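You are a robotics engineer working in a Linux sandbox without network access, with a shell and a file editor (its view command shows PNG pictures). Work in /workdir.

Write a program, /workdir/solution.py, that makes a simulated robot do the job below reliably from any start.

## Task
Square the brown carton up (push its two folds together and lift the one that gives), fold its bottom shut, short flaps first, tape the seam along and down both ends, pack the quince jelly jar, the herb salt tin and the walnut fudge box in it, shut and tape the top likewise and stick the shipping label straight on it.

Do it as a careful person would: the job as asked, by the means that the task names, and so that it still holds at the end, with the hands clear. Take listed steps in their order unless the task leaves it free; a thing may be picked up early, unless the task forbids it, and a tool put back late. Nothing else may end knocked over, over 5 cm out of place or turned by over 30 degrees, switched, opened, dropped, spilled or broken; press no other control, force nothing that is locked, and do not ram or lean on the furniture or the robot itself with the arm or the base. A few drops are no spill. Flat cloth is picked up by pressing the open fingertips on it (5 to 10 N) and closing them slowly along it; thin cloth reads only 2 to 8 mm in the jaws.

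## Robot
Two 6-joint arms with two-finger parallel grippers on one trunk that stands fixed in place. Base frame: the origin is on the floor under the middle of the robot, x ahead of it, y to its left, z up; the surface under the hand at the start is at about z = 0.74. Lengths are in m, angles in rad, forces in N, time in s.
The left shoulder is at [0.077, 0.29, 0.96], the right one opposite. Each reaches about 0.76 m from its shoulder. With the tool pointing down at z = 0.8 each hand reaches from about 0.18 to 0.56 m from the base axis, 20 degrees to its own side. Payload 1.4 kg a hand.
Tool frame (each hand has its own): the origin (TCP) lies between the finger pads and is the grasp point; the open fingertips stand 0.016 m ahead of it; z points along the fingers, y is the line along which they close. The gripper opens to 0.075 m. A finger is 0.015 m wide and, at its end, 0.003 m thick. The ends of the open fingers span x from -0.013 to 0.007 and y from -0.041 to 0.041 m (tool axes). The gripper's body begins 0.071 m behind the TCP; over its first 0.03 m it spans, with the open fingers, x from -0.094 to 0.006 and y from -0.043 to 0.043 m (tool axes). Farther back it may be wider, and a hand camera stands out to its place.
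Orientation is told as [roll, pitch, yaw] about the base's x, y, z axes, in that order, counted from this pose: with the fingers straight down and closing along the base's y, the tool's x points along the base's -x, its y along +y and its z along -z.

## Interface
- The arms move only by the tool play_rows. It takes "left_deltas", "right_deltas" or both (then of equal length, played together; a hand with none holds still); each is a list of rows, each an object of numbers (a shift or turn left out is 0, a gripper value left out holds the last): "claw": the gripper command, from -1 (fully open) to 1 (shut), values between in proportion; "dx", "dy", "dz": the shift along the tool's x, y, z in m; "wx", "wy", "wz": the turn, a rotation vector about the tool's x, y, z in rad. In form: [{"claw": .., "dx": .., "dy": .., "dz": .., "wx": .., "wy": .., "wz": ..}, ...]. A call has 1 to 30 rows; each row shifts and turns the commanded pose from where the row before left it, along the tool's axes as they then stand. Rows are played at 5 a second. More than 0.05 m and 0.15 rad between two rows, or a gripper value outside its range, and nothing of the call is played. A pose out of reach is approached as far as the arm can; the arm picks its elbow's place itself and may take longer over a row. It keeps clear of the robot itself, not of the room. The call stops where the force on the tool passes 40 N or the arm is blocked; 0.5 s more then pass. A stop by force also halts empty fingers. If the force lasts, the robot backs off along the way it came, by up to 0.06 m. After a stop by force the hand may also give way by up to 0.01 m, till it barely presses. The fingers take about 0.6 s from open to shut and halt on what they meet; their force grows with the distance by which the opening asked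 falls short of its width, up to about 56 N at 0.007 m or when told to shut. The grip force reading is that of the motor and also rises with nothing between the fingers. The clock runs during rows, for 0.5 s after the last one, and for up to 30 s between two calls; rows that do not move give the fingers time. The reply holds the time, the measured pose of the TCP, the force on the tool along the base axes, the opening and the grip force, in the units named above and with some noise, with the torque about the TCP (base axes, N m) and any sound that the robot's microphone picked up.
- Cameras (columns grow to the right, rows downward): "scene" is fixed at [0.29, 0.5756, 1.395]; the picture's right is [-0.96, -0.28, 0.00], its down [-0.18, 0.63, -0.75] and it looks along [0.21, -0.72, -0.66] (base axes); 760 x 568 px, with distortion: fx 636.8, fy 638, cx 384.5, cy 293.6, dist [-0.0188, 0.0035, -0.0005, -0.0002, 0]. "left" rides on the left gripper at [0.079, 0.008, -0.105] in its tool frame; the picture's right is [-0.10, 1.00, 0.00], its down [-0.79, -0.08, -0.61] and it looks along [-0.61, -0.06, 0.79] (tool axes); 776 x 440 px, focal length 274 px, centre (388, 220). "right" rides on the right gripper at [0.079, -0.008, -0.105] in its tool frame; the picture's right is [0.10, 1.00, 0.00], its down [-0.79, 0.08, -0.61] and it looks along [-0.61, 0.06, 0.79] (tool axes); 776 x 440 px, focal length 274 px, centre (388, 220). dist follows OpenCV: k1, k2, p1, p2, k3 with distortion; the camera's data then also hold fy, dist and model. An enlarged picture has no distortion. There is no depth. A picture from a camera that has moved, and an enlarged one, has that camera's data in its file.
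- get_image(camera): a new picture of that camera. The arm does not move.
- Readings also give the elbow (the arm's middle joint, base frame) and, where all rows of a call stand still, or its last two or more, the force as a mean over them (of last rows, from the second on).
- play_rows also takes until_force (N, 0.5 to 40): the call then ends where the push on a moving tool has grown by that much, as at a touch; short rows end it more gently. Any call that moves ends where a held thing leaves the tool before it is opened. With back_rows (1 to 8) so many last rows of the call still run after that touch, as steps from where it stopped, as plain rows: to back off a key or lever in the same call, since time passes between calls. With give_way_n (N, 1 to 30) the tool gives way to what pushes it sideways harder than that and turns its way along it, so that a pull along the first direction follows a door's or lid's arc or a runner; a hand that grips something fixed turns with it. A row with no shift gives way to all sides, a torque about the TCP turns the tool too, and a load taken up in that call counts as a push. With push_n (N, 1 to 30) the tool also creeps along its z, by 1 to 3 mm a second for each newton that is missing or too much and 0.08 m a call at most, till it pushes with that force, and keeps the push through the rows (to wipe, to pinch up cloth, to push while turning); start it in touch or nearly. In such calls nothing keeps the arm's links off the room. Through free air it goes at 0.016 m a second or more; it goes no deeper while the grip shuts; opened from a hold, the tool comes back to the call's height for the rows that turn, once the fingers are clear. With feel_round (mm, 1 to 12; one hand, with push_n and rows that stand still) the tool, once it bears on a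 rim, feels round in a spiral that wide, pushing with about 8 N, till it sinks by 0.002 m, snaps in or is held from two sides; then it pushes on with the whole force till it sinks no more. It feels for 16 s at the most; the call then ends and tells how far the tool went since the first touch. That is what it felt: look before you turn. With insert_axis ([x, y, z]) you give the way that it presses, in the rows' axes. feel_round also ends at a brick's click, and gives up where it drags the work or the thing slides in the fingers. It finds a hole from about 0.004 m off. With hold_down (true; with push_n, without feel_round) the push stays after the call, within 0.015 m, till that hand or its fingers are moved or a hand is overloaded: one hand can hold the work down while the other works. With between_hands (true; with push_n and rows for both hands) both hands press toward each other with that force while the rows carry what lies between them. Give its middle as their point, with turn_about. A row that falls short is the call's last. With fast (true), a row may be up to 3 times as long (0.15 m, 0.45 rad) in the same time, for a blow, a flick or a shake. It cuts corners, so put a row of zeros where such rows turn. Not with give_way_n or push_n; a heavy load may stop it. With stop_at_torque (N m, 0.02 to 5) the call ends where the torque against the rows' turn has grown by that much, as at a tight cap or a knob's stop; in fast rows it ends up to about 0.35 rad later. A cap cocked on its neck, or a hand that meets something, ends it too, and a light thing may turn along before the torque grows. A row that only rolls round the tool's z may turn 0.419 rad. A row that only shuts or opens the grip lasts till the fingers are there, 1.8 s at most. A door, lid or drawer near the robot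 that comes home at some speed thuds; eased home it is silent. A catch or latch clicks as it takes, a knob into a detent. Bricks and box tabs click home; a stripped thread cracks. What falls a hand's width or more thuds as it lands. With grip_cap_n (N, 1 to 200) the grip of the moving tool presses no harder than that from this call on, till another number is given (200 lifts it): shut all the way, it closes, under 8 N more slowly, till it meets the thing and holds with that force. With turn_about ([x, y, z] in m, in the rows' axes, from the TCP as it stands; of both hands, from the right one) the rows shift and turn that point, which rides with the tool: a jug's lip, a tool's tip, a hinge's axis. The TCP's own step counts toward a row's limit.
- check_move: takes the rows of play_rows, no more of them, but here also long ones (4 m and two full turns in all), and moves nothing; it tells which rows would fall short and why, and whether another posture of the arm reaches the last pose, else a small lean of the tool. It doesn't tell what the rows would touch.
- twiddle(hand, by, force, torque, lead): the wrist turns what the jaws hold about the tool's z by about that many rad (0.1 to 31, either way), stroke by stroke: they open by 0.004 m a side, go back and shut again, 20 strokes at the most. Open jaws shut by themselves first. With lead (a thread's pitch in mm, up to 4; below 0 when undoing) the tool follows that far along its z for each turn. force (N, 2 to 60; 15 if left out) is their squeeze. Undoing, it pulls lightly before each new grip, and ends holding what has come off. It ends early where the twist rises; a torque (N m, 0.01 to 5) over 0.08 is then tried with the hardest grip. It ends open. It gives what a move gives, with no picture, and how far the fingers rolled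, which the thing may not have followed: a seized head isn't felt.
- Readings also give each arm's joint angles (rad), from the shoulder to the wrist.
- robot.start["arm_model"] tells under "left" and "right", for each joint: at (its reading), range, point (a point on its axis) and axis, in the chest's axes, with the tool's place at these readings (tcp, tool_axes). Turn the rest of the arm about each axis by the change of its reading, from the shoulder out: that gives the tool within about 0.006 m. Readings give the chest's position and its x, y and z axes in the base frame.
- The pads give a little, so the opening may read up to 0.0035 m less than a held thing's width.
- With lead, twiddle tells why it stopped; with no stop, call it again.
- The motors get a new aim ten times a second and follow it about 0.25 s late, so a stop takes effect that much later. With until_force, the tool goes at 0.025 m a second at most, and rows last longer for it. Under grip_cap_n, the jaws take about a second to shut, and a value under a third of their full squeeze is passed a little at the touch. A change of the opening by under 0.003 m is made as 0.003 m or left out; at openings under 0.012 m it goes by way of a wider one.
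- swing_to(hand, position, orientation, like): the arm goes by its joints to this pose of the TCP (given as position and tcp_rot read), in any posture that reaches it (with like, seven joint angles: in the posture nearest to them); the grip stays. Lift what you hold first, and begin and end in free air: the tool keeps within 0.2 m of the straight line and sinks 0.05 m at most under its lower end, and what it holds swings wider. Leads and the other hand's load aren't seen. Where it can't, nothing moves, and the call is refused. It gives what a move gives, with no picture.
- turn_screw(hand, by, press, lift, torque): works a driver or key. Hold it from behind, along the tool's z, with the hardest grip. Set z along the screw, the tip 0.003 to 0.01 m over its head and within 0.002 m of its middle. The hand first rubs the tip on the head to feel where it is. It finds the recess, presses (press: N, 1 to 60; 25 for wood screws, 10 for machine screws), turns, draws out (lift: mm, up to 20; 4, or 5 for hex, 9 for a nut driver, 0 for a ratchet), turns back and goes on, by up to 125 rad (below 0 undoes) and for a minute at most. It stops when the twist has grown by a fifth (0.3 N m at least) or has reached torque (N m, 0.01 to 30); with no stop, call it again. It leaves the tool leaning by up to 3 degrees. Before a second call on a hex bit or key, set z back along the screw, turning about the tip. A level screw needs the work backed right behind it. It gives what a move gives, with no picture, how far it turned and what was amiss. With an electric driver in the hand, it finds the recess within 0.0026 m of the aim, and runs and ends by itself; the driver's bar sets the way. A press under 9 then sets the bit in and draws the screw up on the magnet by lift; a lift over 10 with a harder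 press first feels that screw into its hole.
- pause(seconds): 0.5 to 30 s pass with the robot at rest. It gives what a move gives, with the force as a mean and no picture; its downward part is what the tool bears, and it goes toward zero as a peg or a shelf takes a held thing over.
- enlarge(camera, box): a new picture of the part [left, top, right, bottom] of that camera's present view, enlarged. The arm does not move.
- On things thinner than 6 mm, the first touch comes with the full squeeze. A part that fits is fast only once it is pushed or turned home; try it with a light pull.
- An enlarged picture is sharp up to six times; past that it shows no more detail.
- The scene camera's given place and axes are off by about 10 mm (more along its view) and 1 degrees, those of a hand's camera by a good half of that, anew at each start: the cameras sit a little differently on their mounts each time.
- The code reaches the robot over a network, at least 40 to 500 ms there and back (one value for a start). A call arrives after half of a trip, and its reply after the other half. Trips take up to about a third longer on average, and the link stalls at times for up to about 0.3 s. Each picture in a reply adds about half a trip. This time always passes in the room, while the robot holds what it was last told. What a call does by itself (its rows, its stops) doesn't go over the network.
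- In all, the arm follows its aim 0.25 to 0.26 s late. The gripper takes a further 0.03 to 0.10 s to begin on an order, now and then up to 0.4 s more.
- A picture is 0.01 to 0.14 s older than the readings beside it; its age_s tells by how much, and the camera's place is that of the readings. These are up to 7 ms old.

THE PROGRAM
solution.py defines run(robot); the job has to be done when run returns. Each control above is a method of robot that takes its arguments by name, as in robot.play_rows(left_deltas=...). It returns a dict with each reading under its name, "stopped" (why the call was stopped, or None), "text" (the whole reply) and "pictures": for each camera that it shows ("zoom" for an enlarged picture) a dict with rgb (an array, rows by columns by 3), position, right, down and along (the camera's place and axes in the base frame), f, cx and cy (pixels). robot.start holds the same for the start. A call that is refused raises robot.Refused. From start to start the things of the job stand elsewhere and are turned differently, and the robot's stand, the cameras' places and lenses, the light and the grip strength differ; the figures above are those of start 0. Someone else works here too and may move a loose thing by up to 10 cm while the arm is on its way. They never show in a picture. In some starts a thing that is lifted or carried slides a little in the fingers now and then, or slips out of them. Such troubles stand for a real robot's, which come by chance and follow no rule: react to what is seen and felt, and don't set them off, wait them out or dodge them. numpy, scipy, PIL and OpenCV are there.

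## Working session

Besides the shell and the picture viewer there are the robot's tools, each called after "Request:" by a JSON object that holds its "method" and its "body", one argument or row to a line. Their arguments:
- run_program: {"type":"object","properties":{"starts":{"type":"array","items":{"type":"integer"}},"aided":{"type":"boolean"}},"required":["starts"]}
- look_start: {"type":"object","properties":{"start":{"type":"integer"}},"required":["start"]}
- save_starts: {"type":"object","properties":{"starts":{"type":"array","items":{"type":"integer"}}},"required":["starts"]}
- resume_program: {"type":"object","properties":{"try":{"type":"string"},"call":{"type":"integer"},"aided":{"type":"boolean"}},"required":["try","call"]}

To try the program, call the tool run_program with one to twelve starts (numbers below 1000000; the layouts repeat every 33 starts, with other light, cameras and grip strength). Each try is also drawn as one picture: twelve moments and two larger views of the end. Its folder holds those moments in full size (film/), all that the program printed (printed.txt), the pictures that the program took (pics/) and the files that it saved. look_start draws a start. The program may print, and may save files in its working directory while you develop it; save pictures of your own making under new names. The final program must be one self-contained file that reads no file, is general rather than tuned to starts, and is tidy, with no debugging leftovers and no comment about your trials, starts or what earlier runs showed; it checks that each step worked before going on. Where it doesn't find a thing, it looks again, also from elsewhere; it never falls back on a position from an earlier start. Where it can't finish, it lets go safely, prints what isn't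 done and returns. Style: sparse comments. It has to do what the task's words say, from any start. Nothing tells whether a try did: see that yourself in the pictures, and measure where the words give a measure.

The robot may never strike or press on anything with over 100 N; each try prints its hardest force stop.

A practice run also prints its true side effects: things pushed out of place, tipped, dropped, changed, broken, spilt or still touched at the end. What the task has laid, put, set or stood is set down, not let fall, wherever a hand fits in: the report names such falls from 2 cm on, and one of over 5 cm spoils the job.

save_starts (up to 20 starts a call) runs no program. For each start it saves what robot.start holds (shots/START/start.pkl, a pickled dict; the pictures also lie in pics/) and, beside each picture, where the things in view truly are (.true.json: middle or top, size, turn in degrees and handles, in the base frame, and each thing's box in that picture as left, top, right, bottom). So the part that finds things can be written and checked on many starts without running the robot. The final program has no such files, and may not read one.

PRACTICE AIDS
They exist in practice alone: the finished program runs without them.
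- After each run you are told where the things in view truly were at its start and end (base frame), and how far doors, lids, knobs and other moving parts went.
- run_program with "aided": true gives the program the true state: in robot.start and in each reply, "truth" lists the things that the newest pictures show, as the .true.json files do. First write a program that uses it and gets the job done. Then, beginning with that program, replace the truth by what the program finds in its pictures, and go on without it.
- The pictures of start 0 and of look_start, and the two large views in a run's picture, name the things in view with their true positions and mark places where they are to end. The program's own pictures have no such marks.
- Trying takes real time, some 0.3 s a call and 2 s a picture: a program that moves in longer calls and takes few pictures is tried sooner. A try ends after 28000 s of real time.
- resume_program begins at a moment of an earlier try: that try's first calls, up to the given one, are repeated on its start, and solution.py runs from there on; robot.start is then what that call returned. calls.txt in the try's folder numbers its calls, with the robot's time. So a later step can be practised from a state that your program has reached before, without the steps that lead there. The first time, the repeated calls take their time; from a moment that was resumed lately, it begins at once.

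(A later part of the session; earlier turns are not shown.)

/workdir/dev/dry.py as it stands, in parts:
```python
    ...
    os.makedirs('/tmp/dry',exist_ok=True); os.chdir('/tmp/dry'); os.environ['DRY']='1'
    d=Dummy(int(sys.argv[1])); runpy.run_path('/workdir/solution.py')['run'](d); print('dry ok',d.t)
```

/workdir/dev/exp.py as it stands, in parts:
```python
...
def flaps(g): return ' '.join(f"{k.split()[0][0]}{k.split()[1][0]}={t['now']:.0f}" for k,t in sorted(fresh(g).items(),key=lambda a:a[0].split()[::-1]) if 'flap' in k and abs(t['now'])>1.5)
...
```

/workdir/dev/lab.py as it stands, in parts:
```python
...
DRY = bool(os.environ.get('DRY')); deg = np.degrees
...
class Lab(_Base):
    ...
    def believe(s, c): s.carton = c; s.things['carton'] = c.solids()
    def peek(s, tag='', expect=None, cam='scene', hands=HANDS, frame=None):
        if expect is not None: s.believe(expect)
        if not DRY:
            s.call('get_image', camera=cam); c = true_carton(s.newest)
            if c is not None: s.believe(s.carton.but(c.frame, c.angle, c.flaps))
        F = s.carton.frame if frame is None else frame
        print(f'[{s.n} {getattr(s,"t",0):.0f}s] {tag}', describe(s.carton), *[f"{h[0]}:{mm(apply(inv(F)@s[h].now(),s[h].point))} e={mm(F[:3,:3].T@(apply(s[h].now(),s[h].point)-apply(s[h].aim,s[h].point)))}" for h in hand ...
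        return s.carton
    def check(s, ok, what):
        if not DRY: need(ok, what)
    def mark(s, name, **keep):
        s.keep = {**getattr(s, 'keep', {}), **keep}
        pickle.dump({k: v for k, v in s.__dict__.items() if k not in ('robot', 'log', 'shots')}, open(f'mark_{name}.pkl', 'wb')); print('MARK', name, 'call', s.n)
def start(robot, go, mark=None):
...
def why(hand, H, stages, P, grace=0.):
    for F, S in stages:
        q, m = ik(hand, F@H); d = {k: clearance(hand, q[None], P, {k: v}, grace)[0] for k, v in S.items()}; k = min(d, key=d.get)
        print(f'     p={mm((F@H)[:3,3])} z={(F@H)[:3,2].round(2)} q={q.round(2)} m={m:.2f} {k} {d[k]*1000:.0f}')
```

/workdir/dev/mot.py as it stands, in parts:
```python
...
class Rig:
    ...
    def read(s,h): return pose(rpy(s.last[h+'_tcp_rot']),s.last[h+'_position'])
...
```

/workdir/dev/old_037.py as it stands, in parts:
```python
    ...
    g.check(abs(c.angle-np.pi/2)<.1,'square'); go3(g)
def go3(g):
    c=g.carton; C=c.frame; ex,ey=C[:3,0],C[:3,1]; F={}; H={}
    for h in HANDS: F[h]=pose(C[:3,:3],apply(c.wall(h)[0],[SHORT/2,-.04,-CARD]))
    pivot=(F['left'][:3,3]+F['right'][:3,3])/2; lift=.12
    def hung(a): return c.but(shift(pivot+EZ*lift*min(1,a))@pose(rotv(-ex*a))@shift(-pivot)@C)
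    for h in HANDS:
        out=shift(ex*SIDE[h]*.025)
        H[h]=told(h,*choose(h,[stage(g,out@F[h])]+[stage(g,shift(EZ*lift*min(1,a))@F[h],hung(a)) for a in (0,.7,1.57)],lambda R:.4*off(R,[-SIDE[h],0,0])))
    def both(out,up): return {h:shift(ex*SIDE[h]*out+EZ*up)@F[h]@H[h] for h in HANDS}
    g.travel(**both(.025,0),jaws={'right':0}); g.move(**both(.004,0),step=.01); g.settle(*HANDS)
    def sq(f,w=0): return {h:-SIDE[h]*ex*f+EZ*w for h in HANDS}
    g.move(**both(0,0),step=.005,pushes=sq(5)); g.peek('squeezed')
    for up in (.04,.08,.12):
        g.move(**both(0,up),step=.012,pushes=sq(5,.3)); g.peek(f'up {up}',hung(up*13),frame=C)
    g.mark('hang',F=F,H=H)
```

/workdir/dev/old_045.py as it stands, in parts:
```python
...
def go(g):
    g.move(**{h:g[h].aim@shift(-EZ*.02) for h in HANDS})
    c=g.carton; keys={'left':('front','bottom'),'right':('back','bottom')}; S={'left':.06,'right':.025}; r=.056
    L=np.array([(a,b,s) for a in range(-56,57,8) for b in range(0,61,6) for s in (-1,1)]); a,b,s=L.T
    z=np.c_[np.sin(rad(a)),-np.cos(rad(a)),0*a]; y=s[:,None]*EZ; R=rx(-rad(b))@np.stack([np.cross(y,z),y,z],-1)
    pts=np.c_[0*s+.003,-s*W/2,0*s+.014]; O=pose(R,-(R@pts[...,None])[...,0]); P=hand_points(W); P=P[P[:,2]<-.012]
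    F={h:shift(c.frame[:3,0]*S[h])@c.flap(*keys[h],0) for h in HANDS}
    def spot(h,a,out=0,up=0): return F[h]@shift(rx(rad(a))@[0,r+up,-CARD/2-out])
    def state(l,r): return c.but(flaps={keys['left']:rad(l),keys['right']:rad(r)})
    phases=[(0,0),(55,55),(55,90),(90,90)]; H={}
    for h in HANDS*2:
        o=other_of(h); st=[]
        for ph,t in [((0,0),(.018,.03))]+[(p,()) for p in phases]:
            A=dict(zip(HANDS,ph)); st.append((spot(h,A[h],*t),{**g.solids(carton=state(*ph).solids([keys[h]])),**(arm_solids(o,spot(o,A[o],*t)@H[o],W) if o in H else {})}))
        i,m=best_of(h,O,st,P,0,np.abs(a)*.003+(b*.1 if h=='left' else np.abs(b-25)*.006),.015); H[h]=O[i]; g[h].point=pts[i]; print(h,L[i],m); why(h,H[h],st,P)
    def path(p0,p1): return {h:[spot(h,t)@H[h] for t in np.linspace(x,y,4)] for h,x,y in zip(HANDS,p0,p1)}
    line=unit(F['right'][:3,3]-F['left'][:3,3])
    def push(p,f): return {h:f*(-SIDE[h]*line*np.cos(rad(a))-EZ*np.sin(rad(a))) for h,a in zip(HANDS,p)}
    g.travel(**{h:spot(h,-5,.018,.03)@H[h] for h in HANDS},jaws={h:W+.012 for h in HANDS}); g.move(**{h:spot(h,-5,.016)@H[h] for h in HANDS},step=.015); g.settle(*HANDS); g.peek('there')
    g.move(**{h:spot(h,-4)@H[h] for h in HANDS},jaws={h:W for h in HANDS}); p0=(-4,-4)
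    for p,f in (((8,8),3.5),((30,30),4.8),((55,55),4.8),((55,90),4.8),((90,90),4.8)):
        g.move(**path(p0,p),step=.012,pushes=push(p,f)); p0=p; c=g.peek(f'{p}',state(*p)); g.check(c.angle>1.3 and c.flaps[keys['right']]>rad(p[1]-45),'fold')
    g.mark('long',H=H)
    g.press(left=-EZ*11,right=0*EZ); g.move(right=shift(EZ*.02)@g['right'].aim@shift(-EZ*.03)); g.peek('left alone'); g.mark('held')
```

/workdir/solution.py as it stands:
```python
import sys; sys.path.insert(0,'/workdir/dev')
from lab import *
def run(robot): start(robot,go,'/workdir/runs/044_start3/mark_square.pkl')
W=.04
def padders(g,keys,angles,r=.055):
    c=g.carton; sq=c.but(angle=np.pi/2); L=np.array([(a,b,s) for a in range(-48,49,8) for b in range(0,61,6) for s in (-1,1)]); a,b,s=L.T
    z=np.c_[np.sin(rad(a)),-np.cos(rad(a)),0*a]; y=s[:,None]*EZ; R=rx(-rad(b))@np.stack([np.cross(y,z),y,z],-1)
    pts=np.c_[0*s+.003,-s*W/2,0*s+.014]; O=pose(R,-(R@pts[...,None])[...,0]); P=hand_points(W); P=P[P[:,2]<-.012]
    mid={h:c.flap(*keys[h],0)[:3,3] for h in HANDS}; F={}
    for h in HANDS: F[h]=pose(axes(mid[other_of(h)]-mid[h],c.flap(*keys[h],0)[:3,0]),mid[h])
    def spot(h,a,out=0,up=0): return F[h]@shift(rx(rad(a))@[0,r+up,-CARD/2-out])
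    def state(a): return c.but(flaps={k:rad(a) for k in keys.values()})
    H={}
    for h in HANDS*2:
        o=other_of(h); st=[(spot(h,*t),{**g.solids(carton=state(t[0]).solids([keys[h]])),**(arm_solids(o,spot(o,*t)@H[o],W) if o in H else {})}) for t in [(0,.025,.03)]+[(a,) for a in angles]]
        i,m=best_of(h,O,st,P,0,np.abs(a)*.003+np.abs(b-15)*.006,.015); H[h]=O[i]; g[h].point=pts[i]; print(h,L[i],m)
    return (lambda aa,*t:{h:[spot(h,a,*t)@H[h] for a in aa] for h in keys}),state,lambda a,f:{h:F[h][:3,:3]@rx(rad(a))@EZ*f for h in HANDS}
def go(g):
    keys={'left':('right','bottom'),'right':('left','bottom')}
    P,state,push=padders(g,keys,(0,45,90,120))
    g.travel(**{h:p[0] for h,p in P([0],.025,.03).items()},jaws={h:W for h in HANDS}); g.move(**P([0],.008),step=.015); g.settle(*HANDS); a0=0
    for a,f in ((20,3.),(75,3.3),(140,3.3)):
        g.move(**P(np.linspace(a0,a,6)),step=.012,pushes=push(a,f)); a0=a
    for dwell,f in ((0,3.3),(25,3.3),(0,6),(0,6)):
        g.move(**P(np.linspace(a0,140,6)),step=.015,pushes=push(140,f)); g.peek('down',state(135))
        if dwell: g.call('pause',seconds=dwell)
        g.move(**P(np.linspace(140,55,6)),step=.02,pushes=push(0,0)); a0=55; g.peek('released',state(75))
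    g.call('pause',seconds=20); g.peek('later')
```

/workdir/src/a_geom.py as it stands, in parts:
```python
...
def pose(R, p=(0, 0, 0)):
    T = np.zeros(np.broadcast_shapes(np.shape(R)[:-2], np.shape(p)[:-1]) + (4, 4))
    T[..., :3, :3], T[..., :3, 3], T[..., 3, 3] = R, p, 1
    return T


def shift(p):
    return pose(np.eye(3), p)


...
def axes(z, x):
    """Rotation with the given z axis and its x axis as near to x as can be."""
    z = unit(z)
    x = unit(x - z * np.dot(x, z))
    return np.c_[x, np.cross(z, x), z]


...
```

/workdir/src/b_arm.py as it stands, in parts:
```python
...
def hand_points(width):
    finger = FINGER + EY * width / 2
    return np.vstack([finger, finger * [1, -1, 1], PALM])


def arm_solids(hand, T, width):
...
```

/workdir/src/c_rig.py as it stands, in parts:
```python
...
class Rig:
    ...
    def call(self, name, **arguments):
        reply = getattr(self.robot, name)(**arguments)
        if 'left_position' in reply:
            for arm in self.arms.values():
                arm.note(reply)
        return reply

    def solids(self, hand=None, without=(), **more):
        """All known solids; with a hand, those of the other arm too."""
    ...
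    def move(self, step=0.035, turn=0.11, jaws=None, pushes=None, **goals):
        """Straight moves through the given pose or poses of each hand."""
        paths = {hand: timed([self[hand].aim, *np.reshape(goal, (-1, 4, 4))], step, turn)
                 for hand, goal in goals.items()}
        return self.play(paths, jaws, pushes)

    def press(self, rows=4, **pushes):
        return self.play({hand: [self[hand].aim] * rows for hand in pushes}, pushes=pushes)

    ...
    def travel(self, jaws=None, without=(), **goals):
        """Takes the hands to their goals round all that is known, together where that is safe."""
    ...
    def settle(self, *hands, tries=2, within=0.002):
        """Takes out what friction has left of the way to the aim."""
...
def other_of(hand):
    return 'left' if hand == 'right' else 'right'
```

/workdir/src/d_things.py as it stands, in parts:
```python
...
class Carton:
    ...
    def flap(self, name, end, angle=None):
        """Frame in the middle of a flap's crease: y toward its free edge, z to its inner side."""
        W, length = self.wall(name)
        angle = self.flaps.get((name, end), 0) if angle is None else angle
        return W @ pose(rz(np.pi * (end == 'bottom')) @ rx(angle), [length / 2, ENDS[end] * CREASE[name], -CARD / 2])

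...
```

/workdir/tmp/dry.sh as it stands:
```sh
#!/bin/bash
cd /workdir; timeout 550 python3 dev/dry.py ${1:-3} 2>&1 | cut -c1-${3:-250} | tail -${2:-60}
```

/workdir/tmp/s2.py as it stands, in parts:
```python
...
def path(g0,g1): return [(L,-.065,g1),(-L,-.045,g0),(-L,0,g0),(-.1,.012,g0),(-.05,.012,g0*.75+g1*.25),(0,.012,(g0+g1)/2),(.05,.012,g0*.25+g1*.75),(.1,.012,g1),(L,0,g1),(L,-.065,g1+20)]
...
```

Request:
{"method": "resume_program", "body": {
  "try": "044_start3",
  "call": 69,
  "aided": true
}}

```text
start 3: the program ran to its end; ended at 187 s after 26 calls; force stops 0; side effects: none; picture: runs/046_start3/film.png
truly, at the start (base frame, m): brown carton middle [0.445, -0.167, 0.742], turned -90.0 degrees; quince jelly jar middle [0.446, 0.01, 0.777], turned -90.0 degrees; brown carton inside top [0.398, -0.167, 0.816], turned -90.0 degrees; herb salt tin middle [0.446, 0.11, 0.77], turned -90.0 degrees; walnut fudge box middle [0.317, 0.093, 0.758], turned 64.0 degrees; shipping label middle [0.559, 0.05, 0.815], turned -90.0 degrees; brown carton left bottom flap middle [0.359, -0.135, 0.748], turned to 0.0 degrees (shut 90.0, open 0.0); brown carton front bottom flap middle [0.355, -0.167, 0.742], turned to 0.0 degrees (shut 90.0, open 0.0); brown carton left wall middle [0.445, -0.135, 0.748], turned to 2.0 degrees (shut 90.0, open 0.0); brown carton back bottom flap middle [0.355, -0.312, 0.751], turned to 0.0 degrees (shut 90.0, open 0.0); brown carton right bottom flap middle [0.359, -0.345, 0.744], turned to -0.0 degrees (shut 90.0, open 0.0); brown carton back wall middle [0.445, -0.312, 0.751], turned to 178.0 degrees (shut 90.0, open 0.0); brown carton left top flap middle [0.532, -0.135, 0.748], turned to 0.0 degrees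 (shut 90.0, open 0.0); brown carton front top flap middle [0.536, -0.167, 0.742], turned to 0.0 degrees (shut 90.0, open 0.0); brown carton right wall middle [0.445, -0.345, 0.744], turned to 2.0 degrees (shut 90.0, open 0.0); label stand middle [0.589, 0.05, 0.777], turned -90.0 degrees
truly, at the end (base frame, m): brown carton middle [0.506, -0.128, 0.866], turned 134.0 degrees; herb salt tin middle [0.446, 0.11, 0.77], turned -90.0 degrees; walnut fudge box middle [0.317, 0.093, 0.758], turned 64.0 degrees; brown carton right bottom flap middle [0.4, -0.127, 0.91], turned to 98.1 degrees (shut 90.0, open 0.0); brown carton left bottom flap middle [0.499, -0.226, 0.911], turned to 97.7 degrees (shut 90.0, open 0.0); brown carton back bottom flap middle [0.392, -0.227, 0.956], turned to -3.5 degrees (shut 90.0, open 0.0); brown carton front bottom flap middle [0.507, -0.126, 0.956], turned to -3.8 degrees (shut 90.0, open 0.0); brown carton right wall middle [0.376, -0.099, 0.866], turned to 87.3 degrees (shut 90.0, open 0.0); brown carton left wall middle [0.523, -0.254, 0.866], turned to 87.3 degrees (shut 90.0, open 0.0); brown carton back wall middle [0.394, -0.225, 0.866], turned to 92.7 degrees (shut 90.0, open 0.0); brown carton right top flap middle [0.376, -0.099, 0.78], turned to 0.6 degrees (shut 90.0, open 0.0); brown carton left top flap middle [0.524, -0.255, 0.78], turned to -1.3 degrees (shut 90.0, open 0.0); brown carton back top flap middle [0.394, -0.226, 0.776], turned to -0.2 degrees (shut 90.0, open 0.0); carton leaflet middle [0.805, -0.24, 0.873], turned -90.0 degrees
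truly, parts that move: brown carton left bottom flap turns from 90 (shut) to 0 (open) degrees: 0 at the start, 0 to 152.4 on the way, 97.7 at the end; brown carton front bottom flap turns from 90 (shut) to 0 (open) degrees: 0 at the start, -16.5 to 0.1 on the way, -3.8 at the end; brown carton left wall turns from 90 (shut) to 0 (open) degrees: 2 at the start, 2 to 87.8 on the way, 87.3 at the end; brown carton back bottom flap turns from 90 (shut) to 0 (open) degrees: 0 at the start, -17.8 to 0 on the way, -3.5 at the end; brown carton right bottom flap turns from 90 (shut) to 0 (open) degrees: -0 at the start, -0 to 138.8 on the way, 98.1 at the end; brown carton back wall turns from 90 (shut) to 0 (open) degrees: 178 at the start, 46.1 to 178 on the way, 92.7 at the end; brown carton left top flap turns from 90 (shut) to 0 (open) degrees: 0 at the start, -1.4 to 0 on the way, -1.3 at the end; brown carton front top flap turns from 90 (shut) to 0 (open) degrees: 0 at the start, 0 to 0.1 on the way, 0.1 at the end
left [-24  24   1] 0.366037807003757
right [-32  12   1] 0.4006719301298405
left [-24  24   1] 0.366037807003757
right [-32  12   1] 0.4006719301298405
[78 122s] down mid=[ 449 -184  866] x=[-0.66  0.75 -0.  ] y=[ 0.  0. -1.] wall=87.4 bb=-5 fb=-4 lb=132 rb=133 l:[ 68 -17  79] e=[-5 -9  3] r:[-63 -14  77] e=[ 4 -6  1]
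[80 124s] released mid=[ 451 -186  866] x=[-0.66  0.75 -0.  ] y=[ 0.  0. -1.] wall=87.2 bb=-5 fb=-4 lb=73 rb=74 l:[ 72 -70  79] e=[ 4 12  3] r:[-58 -82  76] e=[-2  0 -1]
[82 127s] down mid=[ 451 -185  866] x=[-0.66  0.75  0.  ] y=[ 0.  0. -1.] wall=87.1 bb=-5 fb=-4 lb=136 rb=137 l:[ 75 -18  79] e=[ -1 -10   4] r:[-66 -14  78] e=[-2 -6  2]
[85 155s] released mid=[ 452 -186  866] x=[-0.66  0.75 -0.  ] y=[ 0.  0. -1.] wall=87.3 bb=-4 fb=-4 lb=92 rb=94 l:[ 76 -68  79] e=[ 6 14  3] r:[-57 -81  77] e=[-2  1 -1]
[87 158s] down mid=[ 453 -185  866] x=[-0.67  0.74 -0.  ] y=[ 0.  0. -1.] wall=86.9 bb=-4 fb=-4 lb=145 rb=139 l:[ 82 -20  80] e=[  5 -12   3] r:[-73 -10  84] e=[-11  -2   4]
[89 160s] released mid=[ 450 -180  866] x=[-0.68  0.74 -0.  ] y=[ 0. -0. -1.] wall=87.3 bb=-4 fb=-4 lb=95 rb=96 l:[ 69 -70  81] e=[ 5 11  4] r:[-63 -80  82] e=[-1  2  1]
[91 163s] down mid=[ 451 -179  866] x=[-0.69  0.72 -0.  ] y=[-0. -0. -1.] wall=86.5 bb=-4 fb=-4 lb=152 rb=138 l:[ 77 -14  81] e=[ 5 -6  3] r:[-80 -10  87] e=[-12  -2   3]
[93 166s] released mid=[ 450 -176  866] x=[-0.69  0.72  0.  ] y=[ 0.  0. -1.] wall=87.3 bb=-4 fb=-4 lb=98 rb=98 l:[ 65 -69  81] e=[ 4 13  2] r:[-66 -82  84] e=[-2  0  0]
[95 187s] later mid=[ 450 -176  866] x=[-0.69  0.72  0.  ] y=[ 0.  0. -1.] wall=87.3 bb=-4 fb=-4 lb=98 rb=98 l:[ 65 -73  81] e=[4 9 2] r:[-66 -82  84] e=[-2  0  0]
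```

```bash
cd /workdir; python - <<'E'
s=open('solution.py').read(); t=open('dev/old_045.py').read()
i=s.index('    for dwell,f in')
s=s[:i]+"""    g.press(**push(140,4.2)); g.peek('down',state(135)); g.call('pause',seconds=15); g.peek('down',state(135))
    g.move(**P(np.linspace(140,75,6)),step=.02,pushes=push(0,0)); g.peek('released',state(90)); g.mark('short'); go3(g)
"""+t[t.index('def go(g)'):].replace('def go(g)','def go3(g)').replace("    g.move(**{h:g[h].aim@shift(-EZ*.02) for h in HANDS})","    W=.028; g.move(**{h:g[h].aim@shift(-EZ*.02) for h in HANDS})").replace("; why(h,H[h],st,P)","")
open('solution.py','w').write(s)
E
bash tmp/dry.sh 3 8 200
```

```text
[90 53s] (55, 90) mid=[ 449 -184  866] x=[-0.66  0.75 -0.  ] y=[ 0. -0. -1.] wall=87.8 bb=90 fb=55 lb=90 rb=90 l:[ 78 -43  68] e=[18 44 22] r:[ 34 -25 110] e=[ 3 29 15]
  CLOSE 91 {'l:(front, bottom)': 0, 'l:(right, bottom)': 0, 'l:(back, bottom)': 0, 'r:(right, bottom)': 2, 'r:(back, bottom)': 0, 'arms': 0}
[91 55s] (90, 90) mid=[ 449 -184  866] x=[-0.66  0.75 -0.  ] y=[ 0. -0. -1.] wall=87.8 bb=90 fb=90 lb=90 rb=90 l:[89 -3 59] e=[29 52  1] r:[ 34 -25 110] e=[ 3 29 15]
MARK long call 91
  CLOSE 92 {'l:(front, bottom)': 0, 'l:(right, bottom)': 0, 'l:(back, bottom)': 0, 'r:(right, bottom)': 2, 'r:(back, bottom)': 0, 'arms': 0}
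[93 58s] left alone mid=[ 449 -184  866] x=[-0.66  0.75 -0.  ] y=[ 0. -0. -1.] wall=87.8 bb=90 fb=90 lb=90 rb=90 l:[126  38  59] e=[66 93  1] r:[  25 -110  111] e=[ -1 -11  -1]
MARK held call 93
dry ok 57.900000000000006
```

Request:
{"method": "resume_program", "body": {
  "try": "044_start3",
  "call": 69,
  "aided": true
}}

```text
start 3: the program ran to its end; ended at 164 s after 28 calls; force stops 0; side effects: parcel back bottom is still touched; parcel front bottom is still touched; picture: runs/047_start3/film.png
truly, at the start (base frame, m): brown carton middle [0.445, -0.167, 0.742], turned -90.0 degrees; quince jelly jar middle [0.446, 0.01, 0.777], turned -90.0 degrees; brown carton inside top [0.398, -0.167, 0.816], turned -90.0 degrees; herb salt tin middle [0.446, 0.11, 0.77], turned -90.0 degrees; walnut fudge box middle [0.317, 0.093, 0.758], turned 64.0 degrees; shipping label middle [0.559, 0.05, 0.815], turned -90.0 degrees; brown carton left bottom flap middle [0.359, -0.135, 0.748], turned to 0.0 degrees (shut 90.0, open 0.0); brown carton front bottom flap middle [0.355, -0.167, 0.742], turned to 0.0 degrees (shut 90.0, open 0.0); brown carton left wall middle [0.445, -0.135, 0.748], turned to 2.0 degrees (shut 90.0, open 0.0); brown carton back bottom flap middle [0.355, -0.312, 0.751], turned to 0.0 degrees (shut 90.0, open 0.0); brown carton right bottom flap middle [0.359, -0.345, 0.744], turned to -0.0 degrees (shut 90.0, open 0.0); brown carton back wall middle [0.445, -0.312, 0.751], turned to 178.0 degrees (shut 90.0, open 0.0); brown carton left top flap middle [0.532, -0.135, 0.748], turned to 0.0 degrees (shut 90.0, open 0.0); brown carton front top flap middle [0.536, -0.167, 0.742], turned to 0.0 degrees (shut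 90.0, open 0.0); brown carton right wall middle [0.445, -0.345, 0.744], turned to 2.0 degrees (shut 90.0, open 0.0); label stand middle [0.589, 0.05, 0.777], turned -90.0 degrees
truly, at the end (base frame, m): brown carton middle [0.532, -0.118, 0.863], turned 133.0 degrees; quince jelly jar middle [0.446, 0.01, 0.777], turned -90.0 degrees; herb salt tin middle [0.446, 0.11, 0.77], turned -90.0 degrees; walnut fudge box middle [0.317, 0.093, 0.758], turned 64.0 degrees; shipping label middle [0.559, 0.05, 0.815], turned -90.0 degrees; brown carton back bottom flap middle [0.431, -0.211, 0.952], turned to 16.8 degrees (shut 90.0, open 0.0); brown carton right bottom flap middle [0.43, -0.117, 0.918], turned to 81.5 degrees (shut 90.0, open 0.0); brown carton front bottom flap middle [0.523, -0.127, 0.95], turned to 21.4 degrees (shut 90.0, open 0.0); brown carton back wall middle [0.423, -0.219, 0.864], turned to 90.3 degrees (shut 90.0, open 0.0); brown carton right wall middle [0.404, -0.09, 0.863], turned to 89.7 degrees (shut 90.0, open 0.0); brown carton left bottom flap middle [0.525, -0.22, 0.917], turned to 82.4 degrees (shut 90.0, open 0.0); brown carton left wall middle [0.55, -0.247, 0.863], turned to 89.7 degrees (shut 90.0, open 0.0); brown carton back top flap middle [0.414, -0.227, 0.775], turned to -16.6 degrees (shut 90.0, open 0.0); brown carton right top flap middle [0.404, -0.091, 0.777], turned to 0.6 degrees (shut 90.0, open 0.0); brown carton front top flap middle [0.522, -0.127, 0.775], turned to 19.8 degrees (shut 90.0, open 0.0); brown carton left top flap middle [0.55, -0.248, 0.777], turned to -1.4 degrees (shut 90.0, open 0.0)
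truly, parts that move: brown carton left bottom flap turns from 90 (shut) to 0 (open) degrees: 0 at the start, 0 to 136.1 on the way, 82.4 at the end; brown carton front bottom flap turns from 90 (shut) to 0 (open) degrees: 0 at the start, -6.3 to 21.4 on the way, 21.4 at the end; brown carton left wall turns from 90 (shut) to 0 (open) degrees: 2 at the start, 2 to 89.8 on the way, 89.7 at the end; brown carton back bottom flap turns from 90 (shut) to 0 (open) degrees: 0 at the start, -11 to 18.1 on the way, 16.8 at the end; brown carton right bottom flap turns from 90 (shut) to 0 (open) degrees: -0 at the start, -0 to 133.8 on the way, 81.5 at the end; brown carton back wall turns from 90 (shut) to 0 (open) degrees: 178 at the start, 90.2 to 178 on the way, 90.3 at the end; brown carton left top flap turns from 90 (shut) to 0 (open) degrees: 0 at the start, -1.4 to 0 on the way, -1.4 at the end; brown carton front top flap turns from 90 (shut) to 0 (open) degrees: 0 at the start, 0 to 19.8 on the way, 19.8 at the end
left [-24  24   1] 0.366037807003757
right [-32  12   1] 0.4006719301298405
left [-24  24   1] 0.366037807003757
right [-32  12   1] 0.4006719301298405
[78 123s] down mid=[ 453 -184  866] x=[-0.65  0.76  0.  ] y=[-0.  0. -1.] wall=87.4 bb=-6 fb=-4 lb=135 rb=134 ft=2 l:[ 71 -16  81] e=[-5 -8  2] r:[-67 -14  78] e=[-2 -6 -1]
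[80 139s] down mid=[ 453 -184  866] x=[-0.65  0.76  0.  ] y=[-0.  0. -1.] wall=87.4 bb=-5 fb=-4 lb=136 rb=134 ft=2 l:[ 71 -16  81] e=[-5 -8  1] r:[-68 -14  78] e=[-3 -6 -1]
[82 141s] released mid=[ 453 -184  866] x=[-0.66  0.75  0.  ] y=[-0. -0. -1.] wall=87.3 bb=-5 fb=-4 lb=82 rb=80 ft=2 l:[ 60 -65  80] e=[0 0 2] r:[-52 -61  82] e=[-5  4  3]
MARK short call 82
left [48  0 -1] 0.6037078527135321
right [ 8 36  1] 0.7604728543189785
left [48  0 -1] 0.6037078527135321
right [ 8 36  1] 0.7604728543189785
[88 154s] there mid=[ 453 -184  866] x=[-0.66  0.75  0.  ] y=[-0.  0. -1.] wall=87.3 bb=-5 fb=-4 lb=82 rb=80 ft=2 l:[  60 -106  -21] e=[ 0  1 -1] r:[  32 -107  172] e=[ 1  1 -1]
[91 157s] (8, 8) mid=[ 453 -185  866] x=[-0.66  0.75  0.  ] y=[-0.  0. -1.] wall=87.7 bb=3 fb=4 lb=82 rb=80 l:[  58 -109    6] e=[-1  0 -2] r:[  31 -106  147] e=[0 3 3]
[93 159s] (30, 30) mid=[ 456 -184  866] x=[-0.65  0.76  0.  ] y=[-0.  0. -1.] wall=89.6 bb=16 fb=14 lb=82 rb=81 ft=3 l:[  59 -107   16] e=[  0  -4 -15] r:[  28 -102  136] e=[-2  0  9]
[95 161s] (55, 55) mid=[ 467 -178  866] x=[-0.68  0.73 -0.  ] y=[-0. -0. -1.] wall=89.8 bb=18 fb=20 lb=82 rb=81 bt=-6 ft=9 l:[  57 -101   23] e=[ -3 -14 -37] r:[ 37 -91 136] e=[ 2 -4 17]
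[97 163s] (55, 90) mid=[ 477 -169  863] x=[-0.68  0.73  0.  ] y=[-0.01 -0.01 -1.  ] wall=89.7 bb=17 fb=21 lb=82 rb=82 bt=-17 ft=20 l:[  57 -101   25] e=[ -4 -11 -49] r:[ 37 -85 137] e=[  3 -28  15]
FAILED fold
```

```bash
cd /workdir; python - <<'E'
s=open('solution.py').read()
i=s.index("    g.travel(**{h:p[0] for h,p in P([0],.025,.03)"); j=s.index('def go3')
s=s[:i]+"""    a0=75
    for n in range(5):
        g.move(**P(np.linspace(a0,140,6)),step=.02,pushes=push(140,4.2)); g.peek('down',state(135))
        if n==3: g.call('pause',seconds=20)
        g.move(**P(np.linspace(140,70,6)),step=.02,pushes=push(0,0)); a0=70; c=g.peek('released',state(90))
        if min(c.flaps[k] for k in keys.values())>rad(89): break
    g.mark('short'); go3(g)
"""+s[j:]
s=s.replace("044_start3/mark_square","047_start3/mark_short").replace("    P,state,push=padders","    g.believe(g.carton.but(flaps={k:0 for k in keys.values()})); P,state,push=padders")
open('solution.py','w').write(s)
E
bash tmp/dry.sh 3 100 200 | grep -v CLOSE | head -8
```

```text
left [-24  24   1] 0.2692190108914416
right [-40  12   1] 0.48440565587468043
left [-24  24   1] 0.2692190108914416
right [-40  12   1] 0.48440565587468043
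[83 2s] down mid=[ 453 -184  866] x=[-0.66  0.75  0.  ] y=[-0. -0. -1.] wall=87.3 bb=-5 fb=-4 lb=135 rb=135 ft=2 l:[107  12  76] e=[33 20  0] r:[-90   0  77] e=[-24   8   1]
[84 4s] released mid=[ 453 -184  866] x=[-0.66  0.75  0.  ] y=[-0. -0. -1.] wall=87.3 bb=-5 fb=-4 lb=90 rb=90 ft=2 l:[ 60 -64  75] e=[0 6 0] r:[-55 -82  75] e=[ -2 -12  -1]
MARK short call 84
left [48  0 -1] 0.6037078527135321
```

Request:
{"method": "resume_program", "body": {
  "try": "047_start3",
  "call": 82,
  "aided": true
}}

```text
start 3: the program ran to its end; ended at 169 s after 19 calls; force stops 0; side effects: parcel back bottom is still touched; parcel front bottom is still touched; picture: runs/048_start3/film.png
truly, at the start (base frame, m): brown carton middle [0.445, -0.167, 0.742], turned -90.0 degrees; quince jelly jar middle [0.446, 0.01, 0.777], turned -90.0 degrees; brown carton inside top [0.398, -0.167, 0.816], turned -90.0 degrees; herb salt tin middle [0.446, 0.11, 0.77], turned -90.0 degrees; walnut fudge box middle [0.317, 0.093, 0.758], turned 64.0 degrees; shipping label middle [0.559, 0.05, 0.815], turned -90.0 degrees; brown carton left bottom flap middle [0.359, -0.135, 0.748], turned to 0.0 degrees (shut 90.0, open 0.0); brown carton front bottom flap middle [0.355, -0.167, 0.742], turned to 0.0 degrees (shut 90.0, open 0.0); brown carton left wall middle [0.445, -0.135, 0.748], turned to 2.0 degrees (shut 90.0, open 0.0); brown carton back bottom flap middle [0.355, -0.312, 0.751], turned to 0.0 degrees (shut 90.0, open 0.0); brown carton right bottom flap middle [0.359, -0.345, 0.744], turned to -0.0 degrees (shut 90.0, open 0.0); brown carton back wall middle [0.445, -0.312, 0.751], turned to 178.0 degrees (shut 90.0, open 0.0); brown carton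 left top flap middle [0.532, -0.135, 0.748], turned to 0.0 degrees (shut 90.0, open 0.0); brown carton front top flap middle [0.536, -0.167, 0.742], turned to 0.0 degrees (shut 90.0, open 0.0); brown carton right wall middle [0.445, -0.345, 0.744], turned to 2.0 degrees (shut 90.0, open 0.0); label stand middle [0.589, 0.05, 0.777], turned -90.0 degrees
truly, at the end (base frame, m): brown carton middle [0.536, -0.11, 0.863], turned 136.0 degrees; quince jelly jar middle [0.446, 0.01, 0.777], turned -90.0 degrees; herb salt tin middle [0.446, 0.11, 0.77], turned -90.0 degrees; walnut fudge box middle [0.317, 0.093, 0.758], turned 64.0 degrees; shipping label middle [0.559, 0.05, 0.815], turned -90.0 degrees; brown carton back bottom flap middle [0.44, -0.207, 0.951], turned to 18.4 degrees (shut 90.0, open 0.0); brown carton right bottom flap middle [0.433, -0.114, 0.917], turned to 82.6 degrees (shut 90.0, open 0.0); brown carton front bottom flap middle [0.524, -0.122, 0.949], turned to 27.4 degrees (shut 90.0, open 0.0); brown carton back wall middle [0.432, -0.215, 0.863], turned to 90.7 degrees (shut 90.0, open 0.0); brown carton right wall middle [0.407, -0.088, 0.863], turned to 89.3 degrees (shut 90.0, open 0.0); brown carton left bottom flap middle [0.534, -0.211, 0.915], turned to 84.8 degrees (shut 90.0, open 0.0); brown carton left wall middle [0.561, -0.237, 0.863], turned to 89.3 degrees (shut 90.0, open 0.0); brown carton right top flap middle [0.408, -0.088, 0.776], turned to 0.6 degrees (shut 90.0, open 0.0); brown carton back top flap middle [0.423, -0.224, 0.775], turned to -20.2 degrees (shut 90.0, open 0.0); brown carton front top flap middle [0.528, -0.118, 0.775], turned to 19.8 degrees (shut 90.0, open 0.0); brown carton left top flap middle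 [0.561, -0.237, 0.776], turned to -1.3 degrees (shut 90.0, open 0.0)
truly, parts that move: brown carton left bottom flap turns from 90 (shut) to 0 (open) degrees: 0 at the start, 0 to 143.7 on the way, 84.8 at the end; brown carton front bottom flap turns from 90 (shut) to 0 (open) degrees: 0 at the start, -6.3 to 27.4 on the way, 27.4 at the end; brown carton left wall turns from 90 (shut) to 0 (open) degrees: 2 at the start, 2 to 89.6 on the way, 89.3 at the end; brown carton back bottom flap turns from 90 (shut) to 0 (open) degrees: 0 at the start, -11 to 18.8 on the way, 18.4 at the end; brown carton right bottom flap turns from 90 (shut) to 0 (open) degrees: -0 at the start, -0 to 135.8 on the way, 82.6 at the end; brown carton back wall turns from 90 (shut) to 0 (open) degrees: 178 at the start, 90.4 to 178 on the way, 90.7 at the end; brown carton left top flap turns from 90 (shut) to 0 (open) degrees: 0 at the start, -1.4 to 0 on the way, -1.3 at the end; brown carton front top flap turns from 90 (shut) to 0 (open) degrees: 0 at the start, 0 to 19.8 on the way, 19.8 at the end
left [-24  24   1] 0.2692190108914416
right [-40  12   1] 0.48440565587468043
left [-24  24   1] 0.2692190108914416
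right [-40  12   1] 0.48440565587468043
[84 144s] down mid=[ 454 -182  866] x=[-0.67  0.74  0.  ] y=[-0.  0. -1.] wall=86.6 bb=-4 fb=-4 lb=144 rb=136 ft=2 l:[ 73 -15  78] e=[ 0 -7  1] r:[-71 -10  83] e=[-5 -2  2]
[86 146s] released mid=[ 456 -183  866] x=[-0.67  0.74  0.  ] y=[ 0.  0. -1.] wall=87.3 bb=-4 fb=-4 lb=94 rb=94 l:[ 56 -74  78] e=[-3 -4  0] r:[-55 -66  81] e=[-3  4  1]
MARK short call 86
left [48  0 -1] 0.6037078527135178
right [16 42  1] 0.9954001543695532
left [48  0 -1] 0.6037078527135178
right [16 42  1] 0.9954001543695532
[92 159s] there mid=[ 456 -183  866] x=[-0.67  0.74  0.  ] y=[-0.  0. -1.] wall=87.3 bb=-4 fb=-4 lb=94 rb=94 l:[  59 -107  -20] e=[-1  1  1] r:[  32 -106  172] e=[ 0  1 -1]
[95 162s] (8, 8) mid=[ 457 -181  866] x=[-0.67  0.74 -0.  ] y=[-0. -0. -1.] wall=87.5 bb=2 fb=4 lb=86 rb=81 l:[  58 -107    6] e=[-1  1 -4] r:[  32 -106  149] e=[0 3 3]
[97 164s] (30, 30) mid=[ 460 -180  866] x=[-0.67  0.74  0.  ] y=[ 0. -0. -1.] wall=89.3 bb=15 fb=14 lb=84 rb=81 ft=3 l:[  59 -106   17] e=[  0  -3 -17] r:[  30 -101  138] e=[0 2 9]
[99 166s] (55, 55) mid=[ 474 -173  866] x=[-0.71  0.7  -0.  ] y=[ 0.  0. -1.] wall=89.6 bb=19 fb=23 lb=84 rb=82 bt=-8 ft=9 l:[ 57 -98  25] e=[ -5 -11 -37] r:[ 39 -94 136] e=[ 2 -7 14]
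[101 169s] (55, 90) mid=[ 484 -163  863] x=[-0.72  0.7   0.  ] y=[ 0.  0. -1.] wall=89.3 bb=18 fb=27 lb=85 rb=83 bt=-20 ft=20 l:[ 57 -97  29] e=[ -5  -7 -48] r:[ 41 -91 137] e=[  4 -33  10]
FAILED fold
```

```bash
cd /workdir; python - <<'E'
s=open('solution.py').read()
i=s.index("    a0=75"); j=s.index('def go3')
s=s[:i]+"""    g.move(**P(np.linspace(75,140,6)),step=.02,pushes=push(140,4.2))
    g.move(**P(np.linspace(140,165,3),0,.008),step=.012,pushes=push(150,4.5)); g.peek('down',state(150))
    g.call('pause',seconds=15); g.peek('down',state(150))
    g.move(**P(np.linspace(160,70,6)),step=.02,pushes=push(0,0)); a0=70; c=g.peek('released',state(90))
    g.mark('short'); go3(g)
"""+s[j:]
open('solution.py','w').write(s)
E
bash tmp/dry.sh 3 100 200 | head -12
```

```text
left [-24  24   1] 0.2692190108914416
right [-40  12   1] 0.48440565587468043
left [-24  24   1] 0.2692190108914416
right [-40  12   1] 0.48440565587468043
  CLOSE 83 {'l:(front, bottom)': 3, 'l:right': 0, 'l:(right, bottom)': 0, 'r:(back, bottom)': 0, 'r:left': 0, 'r:(left, bottom)': 0, 'arms': 0}
  CLOSE 84 {'l:(front, bottom)': 3, 'l:right': 0, 'l:(right, bottom)': 0, 'r:(back, bottom)': -10, 'r:left': 0, 'r:(left, bottom)': -5}
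[84 4s] down mid=[ 453 -184  866] x=[-0.66  0.75  0.  ] y=[-0. -0. -1.] wall=87.3 bb=-5 fb=-4 lb=150 rb=150 ft=2 l:[130  31  76] e=[38 20  0] r:[-112   18   80] e=[-26   7   4]
[85 19s] down mid=[ 453 -184  866] x=[-0.66  0.75  0.  ] y=[-0. -0. -1.] wall=87.3 bb=-5 fb=-4 lb=150 rb=150 ft=2 l:[130  31  76] e=[38 20  0] r:[-112   18   80] e=[-26   7   4]
  CLOSE 86 {'l:(front, bottom)': 3, 'l:right': 0, 'l:(right, bottom)': 0, 'r:(back, bottom)': -2, 'r:left': 0, 'r:(left, bottom)': 0, 'arms': 0}
[86 21s] released mid=[ 453 -184  866] x=[-0.66  0.75  0.  ] y=[-0. -0. -1.] wall=87.3 bb=-5 fb=-4 lb=90 rb=90 ft=2 l:[ 60 -64  76] e=[1 6 0] r:[-55 -82  75] e=[ -2 -13  -1]
MARK short call 86
  CLOSE 87 {'arms': 0}
```

Request:
{"method": "resume_program", "body": {
  "try": "047_start3",
  "call": 82,
  "aided": true
}}

```text
start 3: the program ran to its end; ended at 188 s after 23 calls; force stops 0; side effects: parcel back bottom is still touched; parcel front bottom is still touched; picture: runs/049_start3/film.png
truly, at the start (base frame, m): brown carton middle [0.445, -0.167, 0.742], turned -90.0 degrees; quince jelly jar middle [0.446, 0.01, 0.777], turned -90.0 degrees; brown carton inside top [0.398, -0.167, 0.816], turned -90.0 degrees; herb salt tin middle [0.446, 0.11, 0.77], turned -90.0 degrees; walnut fudge box middle [0.317, 0.093, 0.758], turned 64.0 degrees; shipping label middle [0.559, 0.05, 0.815], turned -90.0 degrees; brown carton left bottom flap middle [0.359, -0.135, 0.748], turned to 0.0 degrees (shut 90.0, open 0.0); brown carton front bottom flap middle [0.355, -0.167, 0.742], turned to 0.0 degrees (shut 90.0, open 0.0); brown carton left wall middle [0.445, -0.135, 0.748], turned to 2.0 degrees (shut 90.0, open 0.0); brown carton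 back bottom flap middle [0.355, -0.312, 0.751], turned to 0.0 degrees (shut 90.0, open 0.0); brown carton right bottom flap middle [0.359, -0.345, 0.744], turned to -0.0 degrees (shut 90.0, open 0.0); brown carton back wall middle [0.445, -0.312, 0.751], turned to 178.0 degrees (shut 90.0, open 0.0); brown carton left top flap middle [0.532, -0.135, 0.748], turned to 0.0 degrees (shut 90.0, open 0.0); brown carton front top flap middle [0.536, -0.167, 0.742], turned to 0.0 degrees (shut 90.0, open 0.0); brown carton right wall middle [0.445, -0.345, 0.744], turned to 2.0 degrees (shut 90.0, open 0.0); label stand middle [0.589, 0.05, 0.777], turned -90.0 degrees
truly, at the end (base frame, m): brown carton middle [0.534, -0.11, 0.863], turned 137.0 degrees; quince jelly jar middle [0.446, 0.01, 0.777], turned -90.0 degrees; herb salt tin middle [0.446, 0.11, 0.77], turned -90.0 degrees; walnut fudge box middle [0.317, 0.093, 0.758], turned 64.0 degrees; shipping label middle [0.559, 0.05, 0.815], turned -90.0 degrees; brown carton back bottom flap middle [0.439, -0.208, 0.952], turned to 18.0 degrees (shut 90.0, open 0.0); brown carton right bottom flap middle [0.431, -0.115, 0.917], turned to 83.0 degrees (shut 90.0, open 0.0); brown carton front bottom flap middle [0.522, -0.123, 0.948], turned to 30.4 degrees (shut 90.0, open 0.0); brown carton back wall middle [0.431, -0.217, 0.863], turned to 90.9 degrees (shut 90.0, open 0.0); brown carton right wall middle [0.405, -0.09, 0.863], turned to 89.1 degrees (shut 90.0, open 0.0); brown carton left bottom flap middle [0.534, -0.211, 0.912], turned to 90.2 degrees (shut 90.0, open 0.0); brown carton left wall middle [0.56, -0.237, 0.863], turned to 89.1 degrees (shut 90.0, open 0.0); brown carton right top flap middle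 [0.405, -0.091, 0.777], turned to 0.6 degrees (shut 90.0, open 0.0); brown carton back top flap middle [0.423, -0.225, 0.775], turned to -17.9 degrees (shut 90.0, open 0.0); brown carton left top flap middle [0.561, -0.238, 0.777], turned to -1.3 degrees (shut 90.0, open 0.0); label stand middle [0.589, 0.05, 0.777], turned -90.0 degrees
truly, parts that move: brown carton left bottom flap turns from 90 (shut) to 0 (open) degrees: 0 at the start, 0 to 148.4 on the way, 90.2 at the end; brown carton front bottom flap turns from 90 (shut) to 0 (open) degrees: 0 at the start, -4.4 to 30.4 on the way, 30.4 at the end; brown carton left wall turns from 90 (shut) to 0 (open) degrees: 2 at the start, 2 to 91.1 on the way, 89.1 at the end; brown carton back bottom flap turns from 90 (shut) to 0 (open) degrees: 0 at the start, -4.7 to 20.1 on the way, 18 at the end; brown carton right bottom flap turns from 90 (shut) to 0 (open) degrees: -0 at the start, -0 to 136.1 on the way, 83 at the end; brown carton back wall turns from 90 (shut) to 0 (open) degrees: 178 at the start, 88.9 to 178 on the way, 90.9 at the end; brown carton left top flap turns from 90 (shut) to 0 (open) degrees: 0 at the start, -1.4 to 0 on the way, -1.3 at the end; brown carton front top flap turns from 90 (shut) to 0 (open) degrees: 0 at the start, 0 to 0 on the way, 0 at the end
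left [-24  24   1] 0.2692190108914416
right [-40  12   1] 0.48440565587468043
left [-24  24   1] 0.2692190108914416
right [-40  12   1] 0.48440565587468043
[85 146s] down mid=[ 460 -184  866] x=[-0.69  0.73 -0.  ] y=[ 0.  0. -1.] wall=90.9 bb=-4 fb=-4 lb=148 rb=132 ft=2 l:[ 67 -16  77] e=[-25 -27  -1] r:[-85 -11  79] e=[  0 -22  -7]
[87 162s] down mid=[ 461 -184  866] x=[-0.69  0.73 -0.  ] y=[ 0.  0. -1.] wall=91.1 bb=-4 fb=-4 lb=148 rb=132 ft=2 l:[ 67 -16  78] e=[-26 -27  -1] r:[-85 -11  79] e=[  0 -22  -7]
[89 165s] released mid=[ 456 -182  866] x=[-0.68  0.73  0.  ] y=[ 0.  0. -1.] wall=88.2 bb=-4 fb=-4 lb=90 rb=81 ft=2 l:[ 57 -73  78] e=[-1 -4  0] r:[-58 -65  83] e=[-4  5  2]
MARK short call 89
left [48  0 -1] 0.6074558024093181
right [ 8 36  1] 0.9116018356711708
left [48  0 -1] 0.6074558024093181
right [ 8 36  1] 0.9116018356711708
[96 178s] there mid=[ 456 -182  866] x=[-0.68  0.73  0.  ] y=[ 0.  0. -1.] wall=88.2 bb=-4 fb=-4 lb=90 rb=81 ft=2 l:[  60 -108  -20] e=[ 0 -1  1] r:[  30 -106  172] e=[ 1  1 -1]
[99 181s] (8, 8) mid=[ 457 -182  866] x=[-0.69  0.73 -0.  ] y=[ 0. -0. -1.] wall=87.5 bb=2 fb=3 lb=90 rb=81 ft=2 l:[  63 -107    5] e=[ 1  1 -3] r:[  32 -107  148] e=[0 2 3]
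[101 183s] (30, 30) mid=[ 459 -181  866] x=[-0.68  0.73 -0.  ] y=[ 0.  0. -1.] wall=89.5 bb=17 fb=13 lb=90 rb=82 ft=2 l:[  63 -106   16] e=[  2  -3 -16] r:[  28 -102  135] e=[-2  0  8]
[103 185s] (55, 55) mid=[ 471 -176  866] x=[-0.72  0.69 -0.  ] y=[-0. -0. -1.] wall=89.7 bb=20 fb=23 lb=90 rb=82 bt=-6 ft=2 l:[  62 -100   25] e=[ -1 -13 -34] r:[ 38 -92 135] e=[ 2 -5 16]
[105 188s] (55, 90) mid=[ 482 -164  863] x=[-0.73  0.69 -0.  ] y=[-0. -0. -1.] wall=89.1 bb=18 fb=30 lb=90 rb=83 bt=-18 ft=2 l:[ 62 -97  31] e=[ -2  -7 -44] r:[ 39 -86 136] e=[  3 -28  12]
FAILED fold
```

```bash
cd /workdir; python - <<'E'
s=open('solution.py').read()
j=s.index('def go3')
s="""import sys; sys.path.insert(0,'/workdir/dev')
from lab import *
def run(robot): start(robot,go,'/workdir/runs/044_start3/mark_square.pkl')
def go(g):
    keys={'left':('right','bottom'),'right':('left','bottom')}; c=g.carton; W={'left':.05,'right':.04}; r=.056
    mid={h:c.flap(*keys[h],0)[:3,3] for h in HANDS}; F={h:pose(axes(mid[other_of(h)]-mid[h],c.flap(*keys[h],0)[:3,0]),mid[h]) for h in HANDS}
    g['left'].point=np.array([.003,0,.015]); g['right'].point=np.array([.003,-W['right']/2,.014])
    def spot(h,a,out=0,up=0):
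        if h=='left': R=rx(-rad(np.interp(a,[90,150],[42,22])))@axes(-EY,-EZ)
        else: al=rad(np.interp(a,[60,150],[-32,-20])); z=np.array([np.sin(al),-np.cos(al),0]); R=rx(-rad(np.interp(a,[90,150],[16,8])))@np.c_[np.cross(EZ,z),EZ,z]
        return F[h]@pose(R,rx(rad(a))@[0,r+up,-CARD/2-out]-R@g[h].point)
    def state(a): return c.but(flaps={k:rad(a) for k in keys.values()})
    if DRY:
      for h in HANDS:
        o=other_of(h); P=hand_points(W[h]); P=P[P[:,2]<-.012]
        why(h,np.eye(4),[(spot(h,*t),{**g.solids(carton=state(t[0]).solids([keys[h]])),**arm_solids(o,spot(o,*t),W[o])}) for t in [(0,.03,.03),(0,),(45,),(75,),(90,),(120,),(150,)]],P)
    def P(aa,*t): return {h:[spot(h,a,*t) for a in aa] for h in HANDS}
    def push(a,f): return {h:F[h][:3,:3]@rx(rad(a))@EZ*f for h in HANDS}
    g.travel(**{h:spot(h,0,.03,.03) for h in HANDS},jaws=W); g.move(left=spot('left',0,.014),right=spot('right',0,.008),step=.015); g.settle(*HANDS); a0=0
    for a,f in ((15,2.),(50,3.),(90,3.3),(125,3.3),(152,3.5)):
        g.move(**P(np.linspace(a0,a,5)),step=.012,pushes=push(a,f)); a0=a; c2=g.peek(f'{a}',state(a)); g.check(c2.angle>1.15 and min(c2.flaps[k] for k in keys.values())>rad(a-45),'square')
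    g.call('pause',seconds=6)
    g.move(**P(np.linspace(a0,75,8)),step=.02,pushes=push(0,0)); g.peek('released',state(90))
    g.mark('short'); go3(g)
"""+s[j:]
open('solution.py','w').write(s)
E
bash tmp/dry.sh 3 100 200 | head -24
```

```text
     p=[ 353  -74 1014] z=[ 0.44 -0.5  -0.74] q=[0.92 0.29 1.49 0.64 1.61 0.05] m=0.90 table 30
     p=[373 -96 984] z=[ 0.44 -0.5  -0.74] q=[0.91 0.41 1.44 0.56 1.61 0.04] m=0.90 table 30
     p=[ 399 -126  969] z=[ 0.44 -0.5  -0.74] q=[0.91 0.58 1.24 0.58 1.61 0.04] m=0.64 table 30
     p=[ 409 -138  945] z=[ 0.44 -0.5  -0.74] q=[0.91 0.65 1.22 0.53 1.6  0.04] m=0.61 carton ('front', 'bottom') 28
     p=[ 411 -140  930] z=[ 0.44 -0.5  -0.74] q=[0.9  0.67 1.25 0.48 1.6  0.04] m=0.65 carton ('front', 'bottom') 26
     p=[ 408 -137  903] z=[ 0.35 -0.4  -0.85] q=[0.9  0.84 1.   0.75 1.6  0.04] m=0.37 carton right 21
     p=[ 396 -124  883] z=[ 0.25 -0.28 -0.93] q=[0.9  0.99 0.76 1.01 1.59 0.04] m=0.17 carton right 4
     p=[ 526 -280 1020] z=[ 0.25  0.52 -0.82] q=[-0.1   0.86  0.47  1.58  0.99 -0.67] m=-0.05 table 30
     p=[ 506 -257  990] z=[ 0.25  0.52 -0.82] q=[-0.06  0.61  1.03  1.24  1.   -0.62] m=0.30 table 30
     p=[ 480 -227  975] z=[ 0.25  0.52 -0.82] q=[ 0.01  0.46  1.32  1.06  1.02 -0.54] m=0.48 table 30
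     p=[ 470 -215  950] z=[ 0.22  0.51 -0.83] q=[ 0.05  0.45  1.43  0.97  1.05 -0.51] m=0.56 table 30
     p=[ 469 -213  936] z=[ 0.19  0.49 -0.85] q=[ 0.06  0.48  1.44  0.97  1.07 -0.52] m=0.57 carton ('back', 'bottom') 30
     p=[ 473 -217  907] z=[ 0.18  0.41 -0.89] q=[ 0.09  0.52  1.46  0.91  1.17 -0.53] m=0.62 carton ('back', 'bottom') 10
     p=[ 487 -230  885] z=[ 0.17  0.32 -0.93] q=[ 0.1   0.6   1.41  0.91  1.26 -0.56] m=0.62 carton left 1
FAILED the right hand cannot reach
Traceback (most recent call last):
  File "/workdir/dev/dry.py", line 38, in <module>
    d=Dummy(int(sys.argv[1])); runpy.run_path('/workdir/solution.py')['run'](d); print('dry ok',d.t)
                               ~~~~~~~~~~~~~~~~~~~~~~~~~~~~~~~~~~~~~~~~~~~~~^^^
  File "/workdir/solution.py", line 3, in run
    def run(robot): start(robot,go,'/workdir/runs/044_start3/mark_square.pkl')
                    ~~~~~^^^^^^^^^^^^^^^^^^^^^^^^^^^^^^^^^^^^^^^^^^^^^^^^^^^^^
  File "/workdir/dev/lab.py", line 84, in start
    try: go(g)
```

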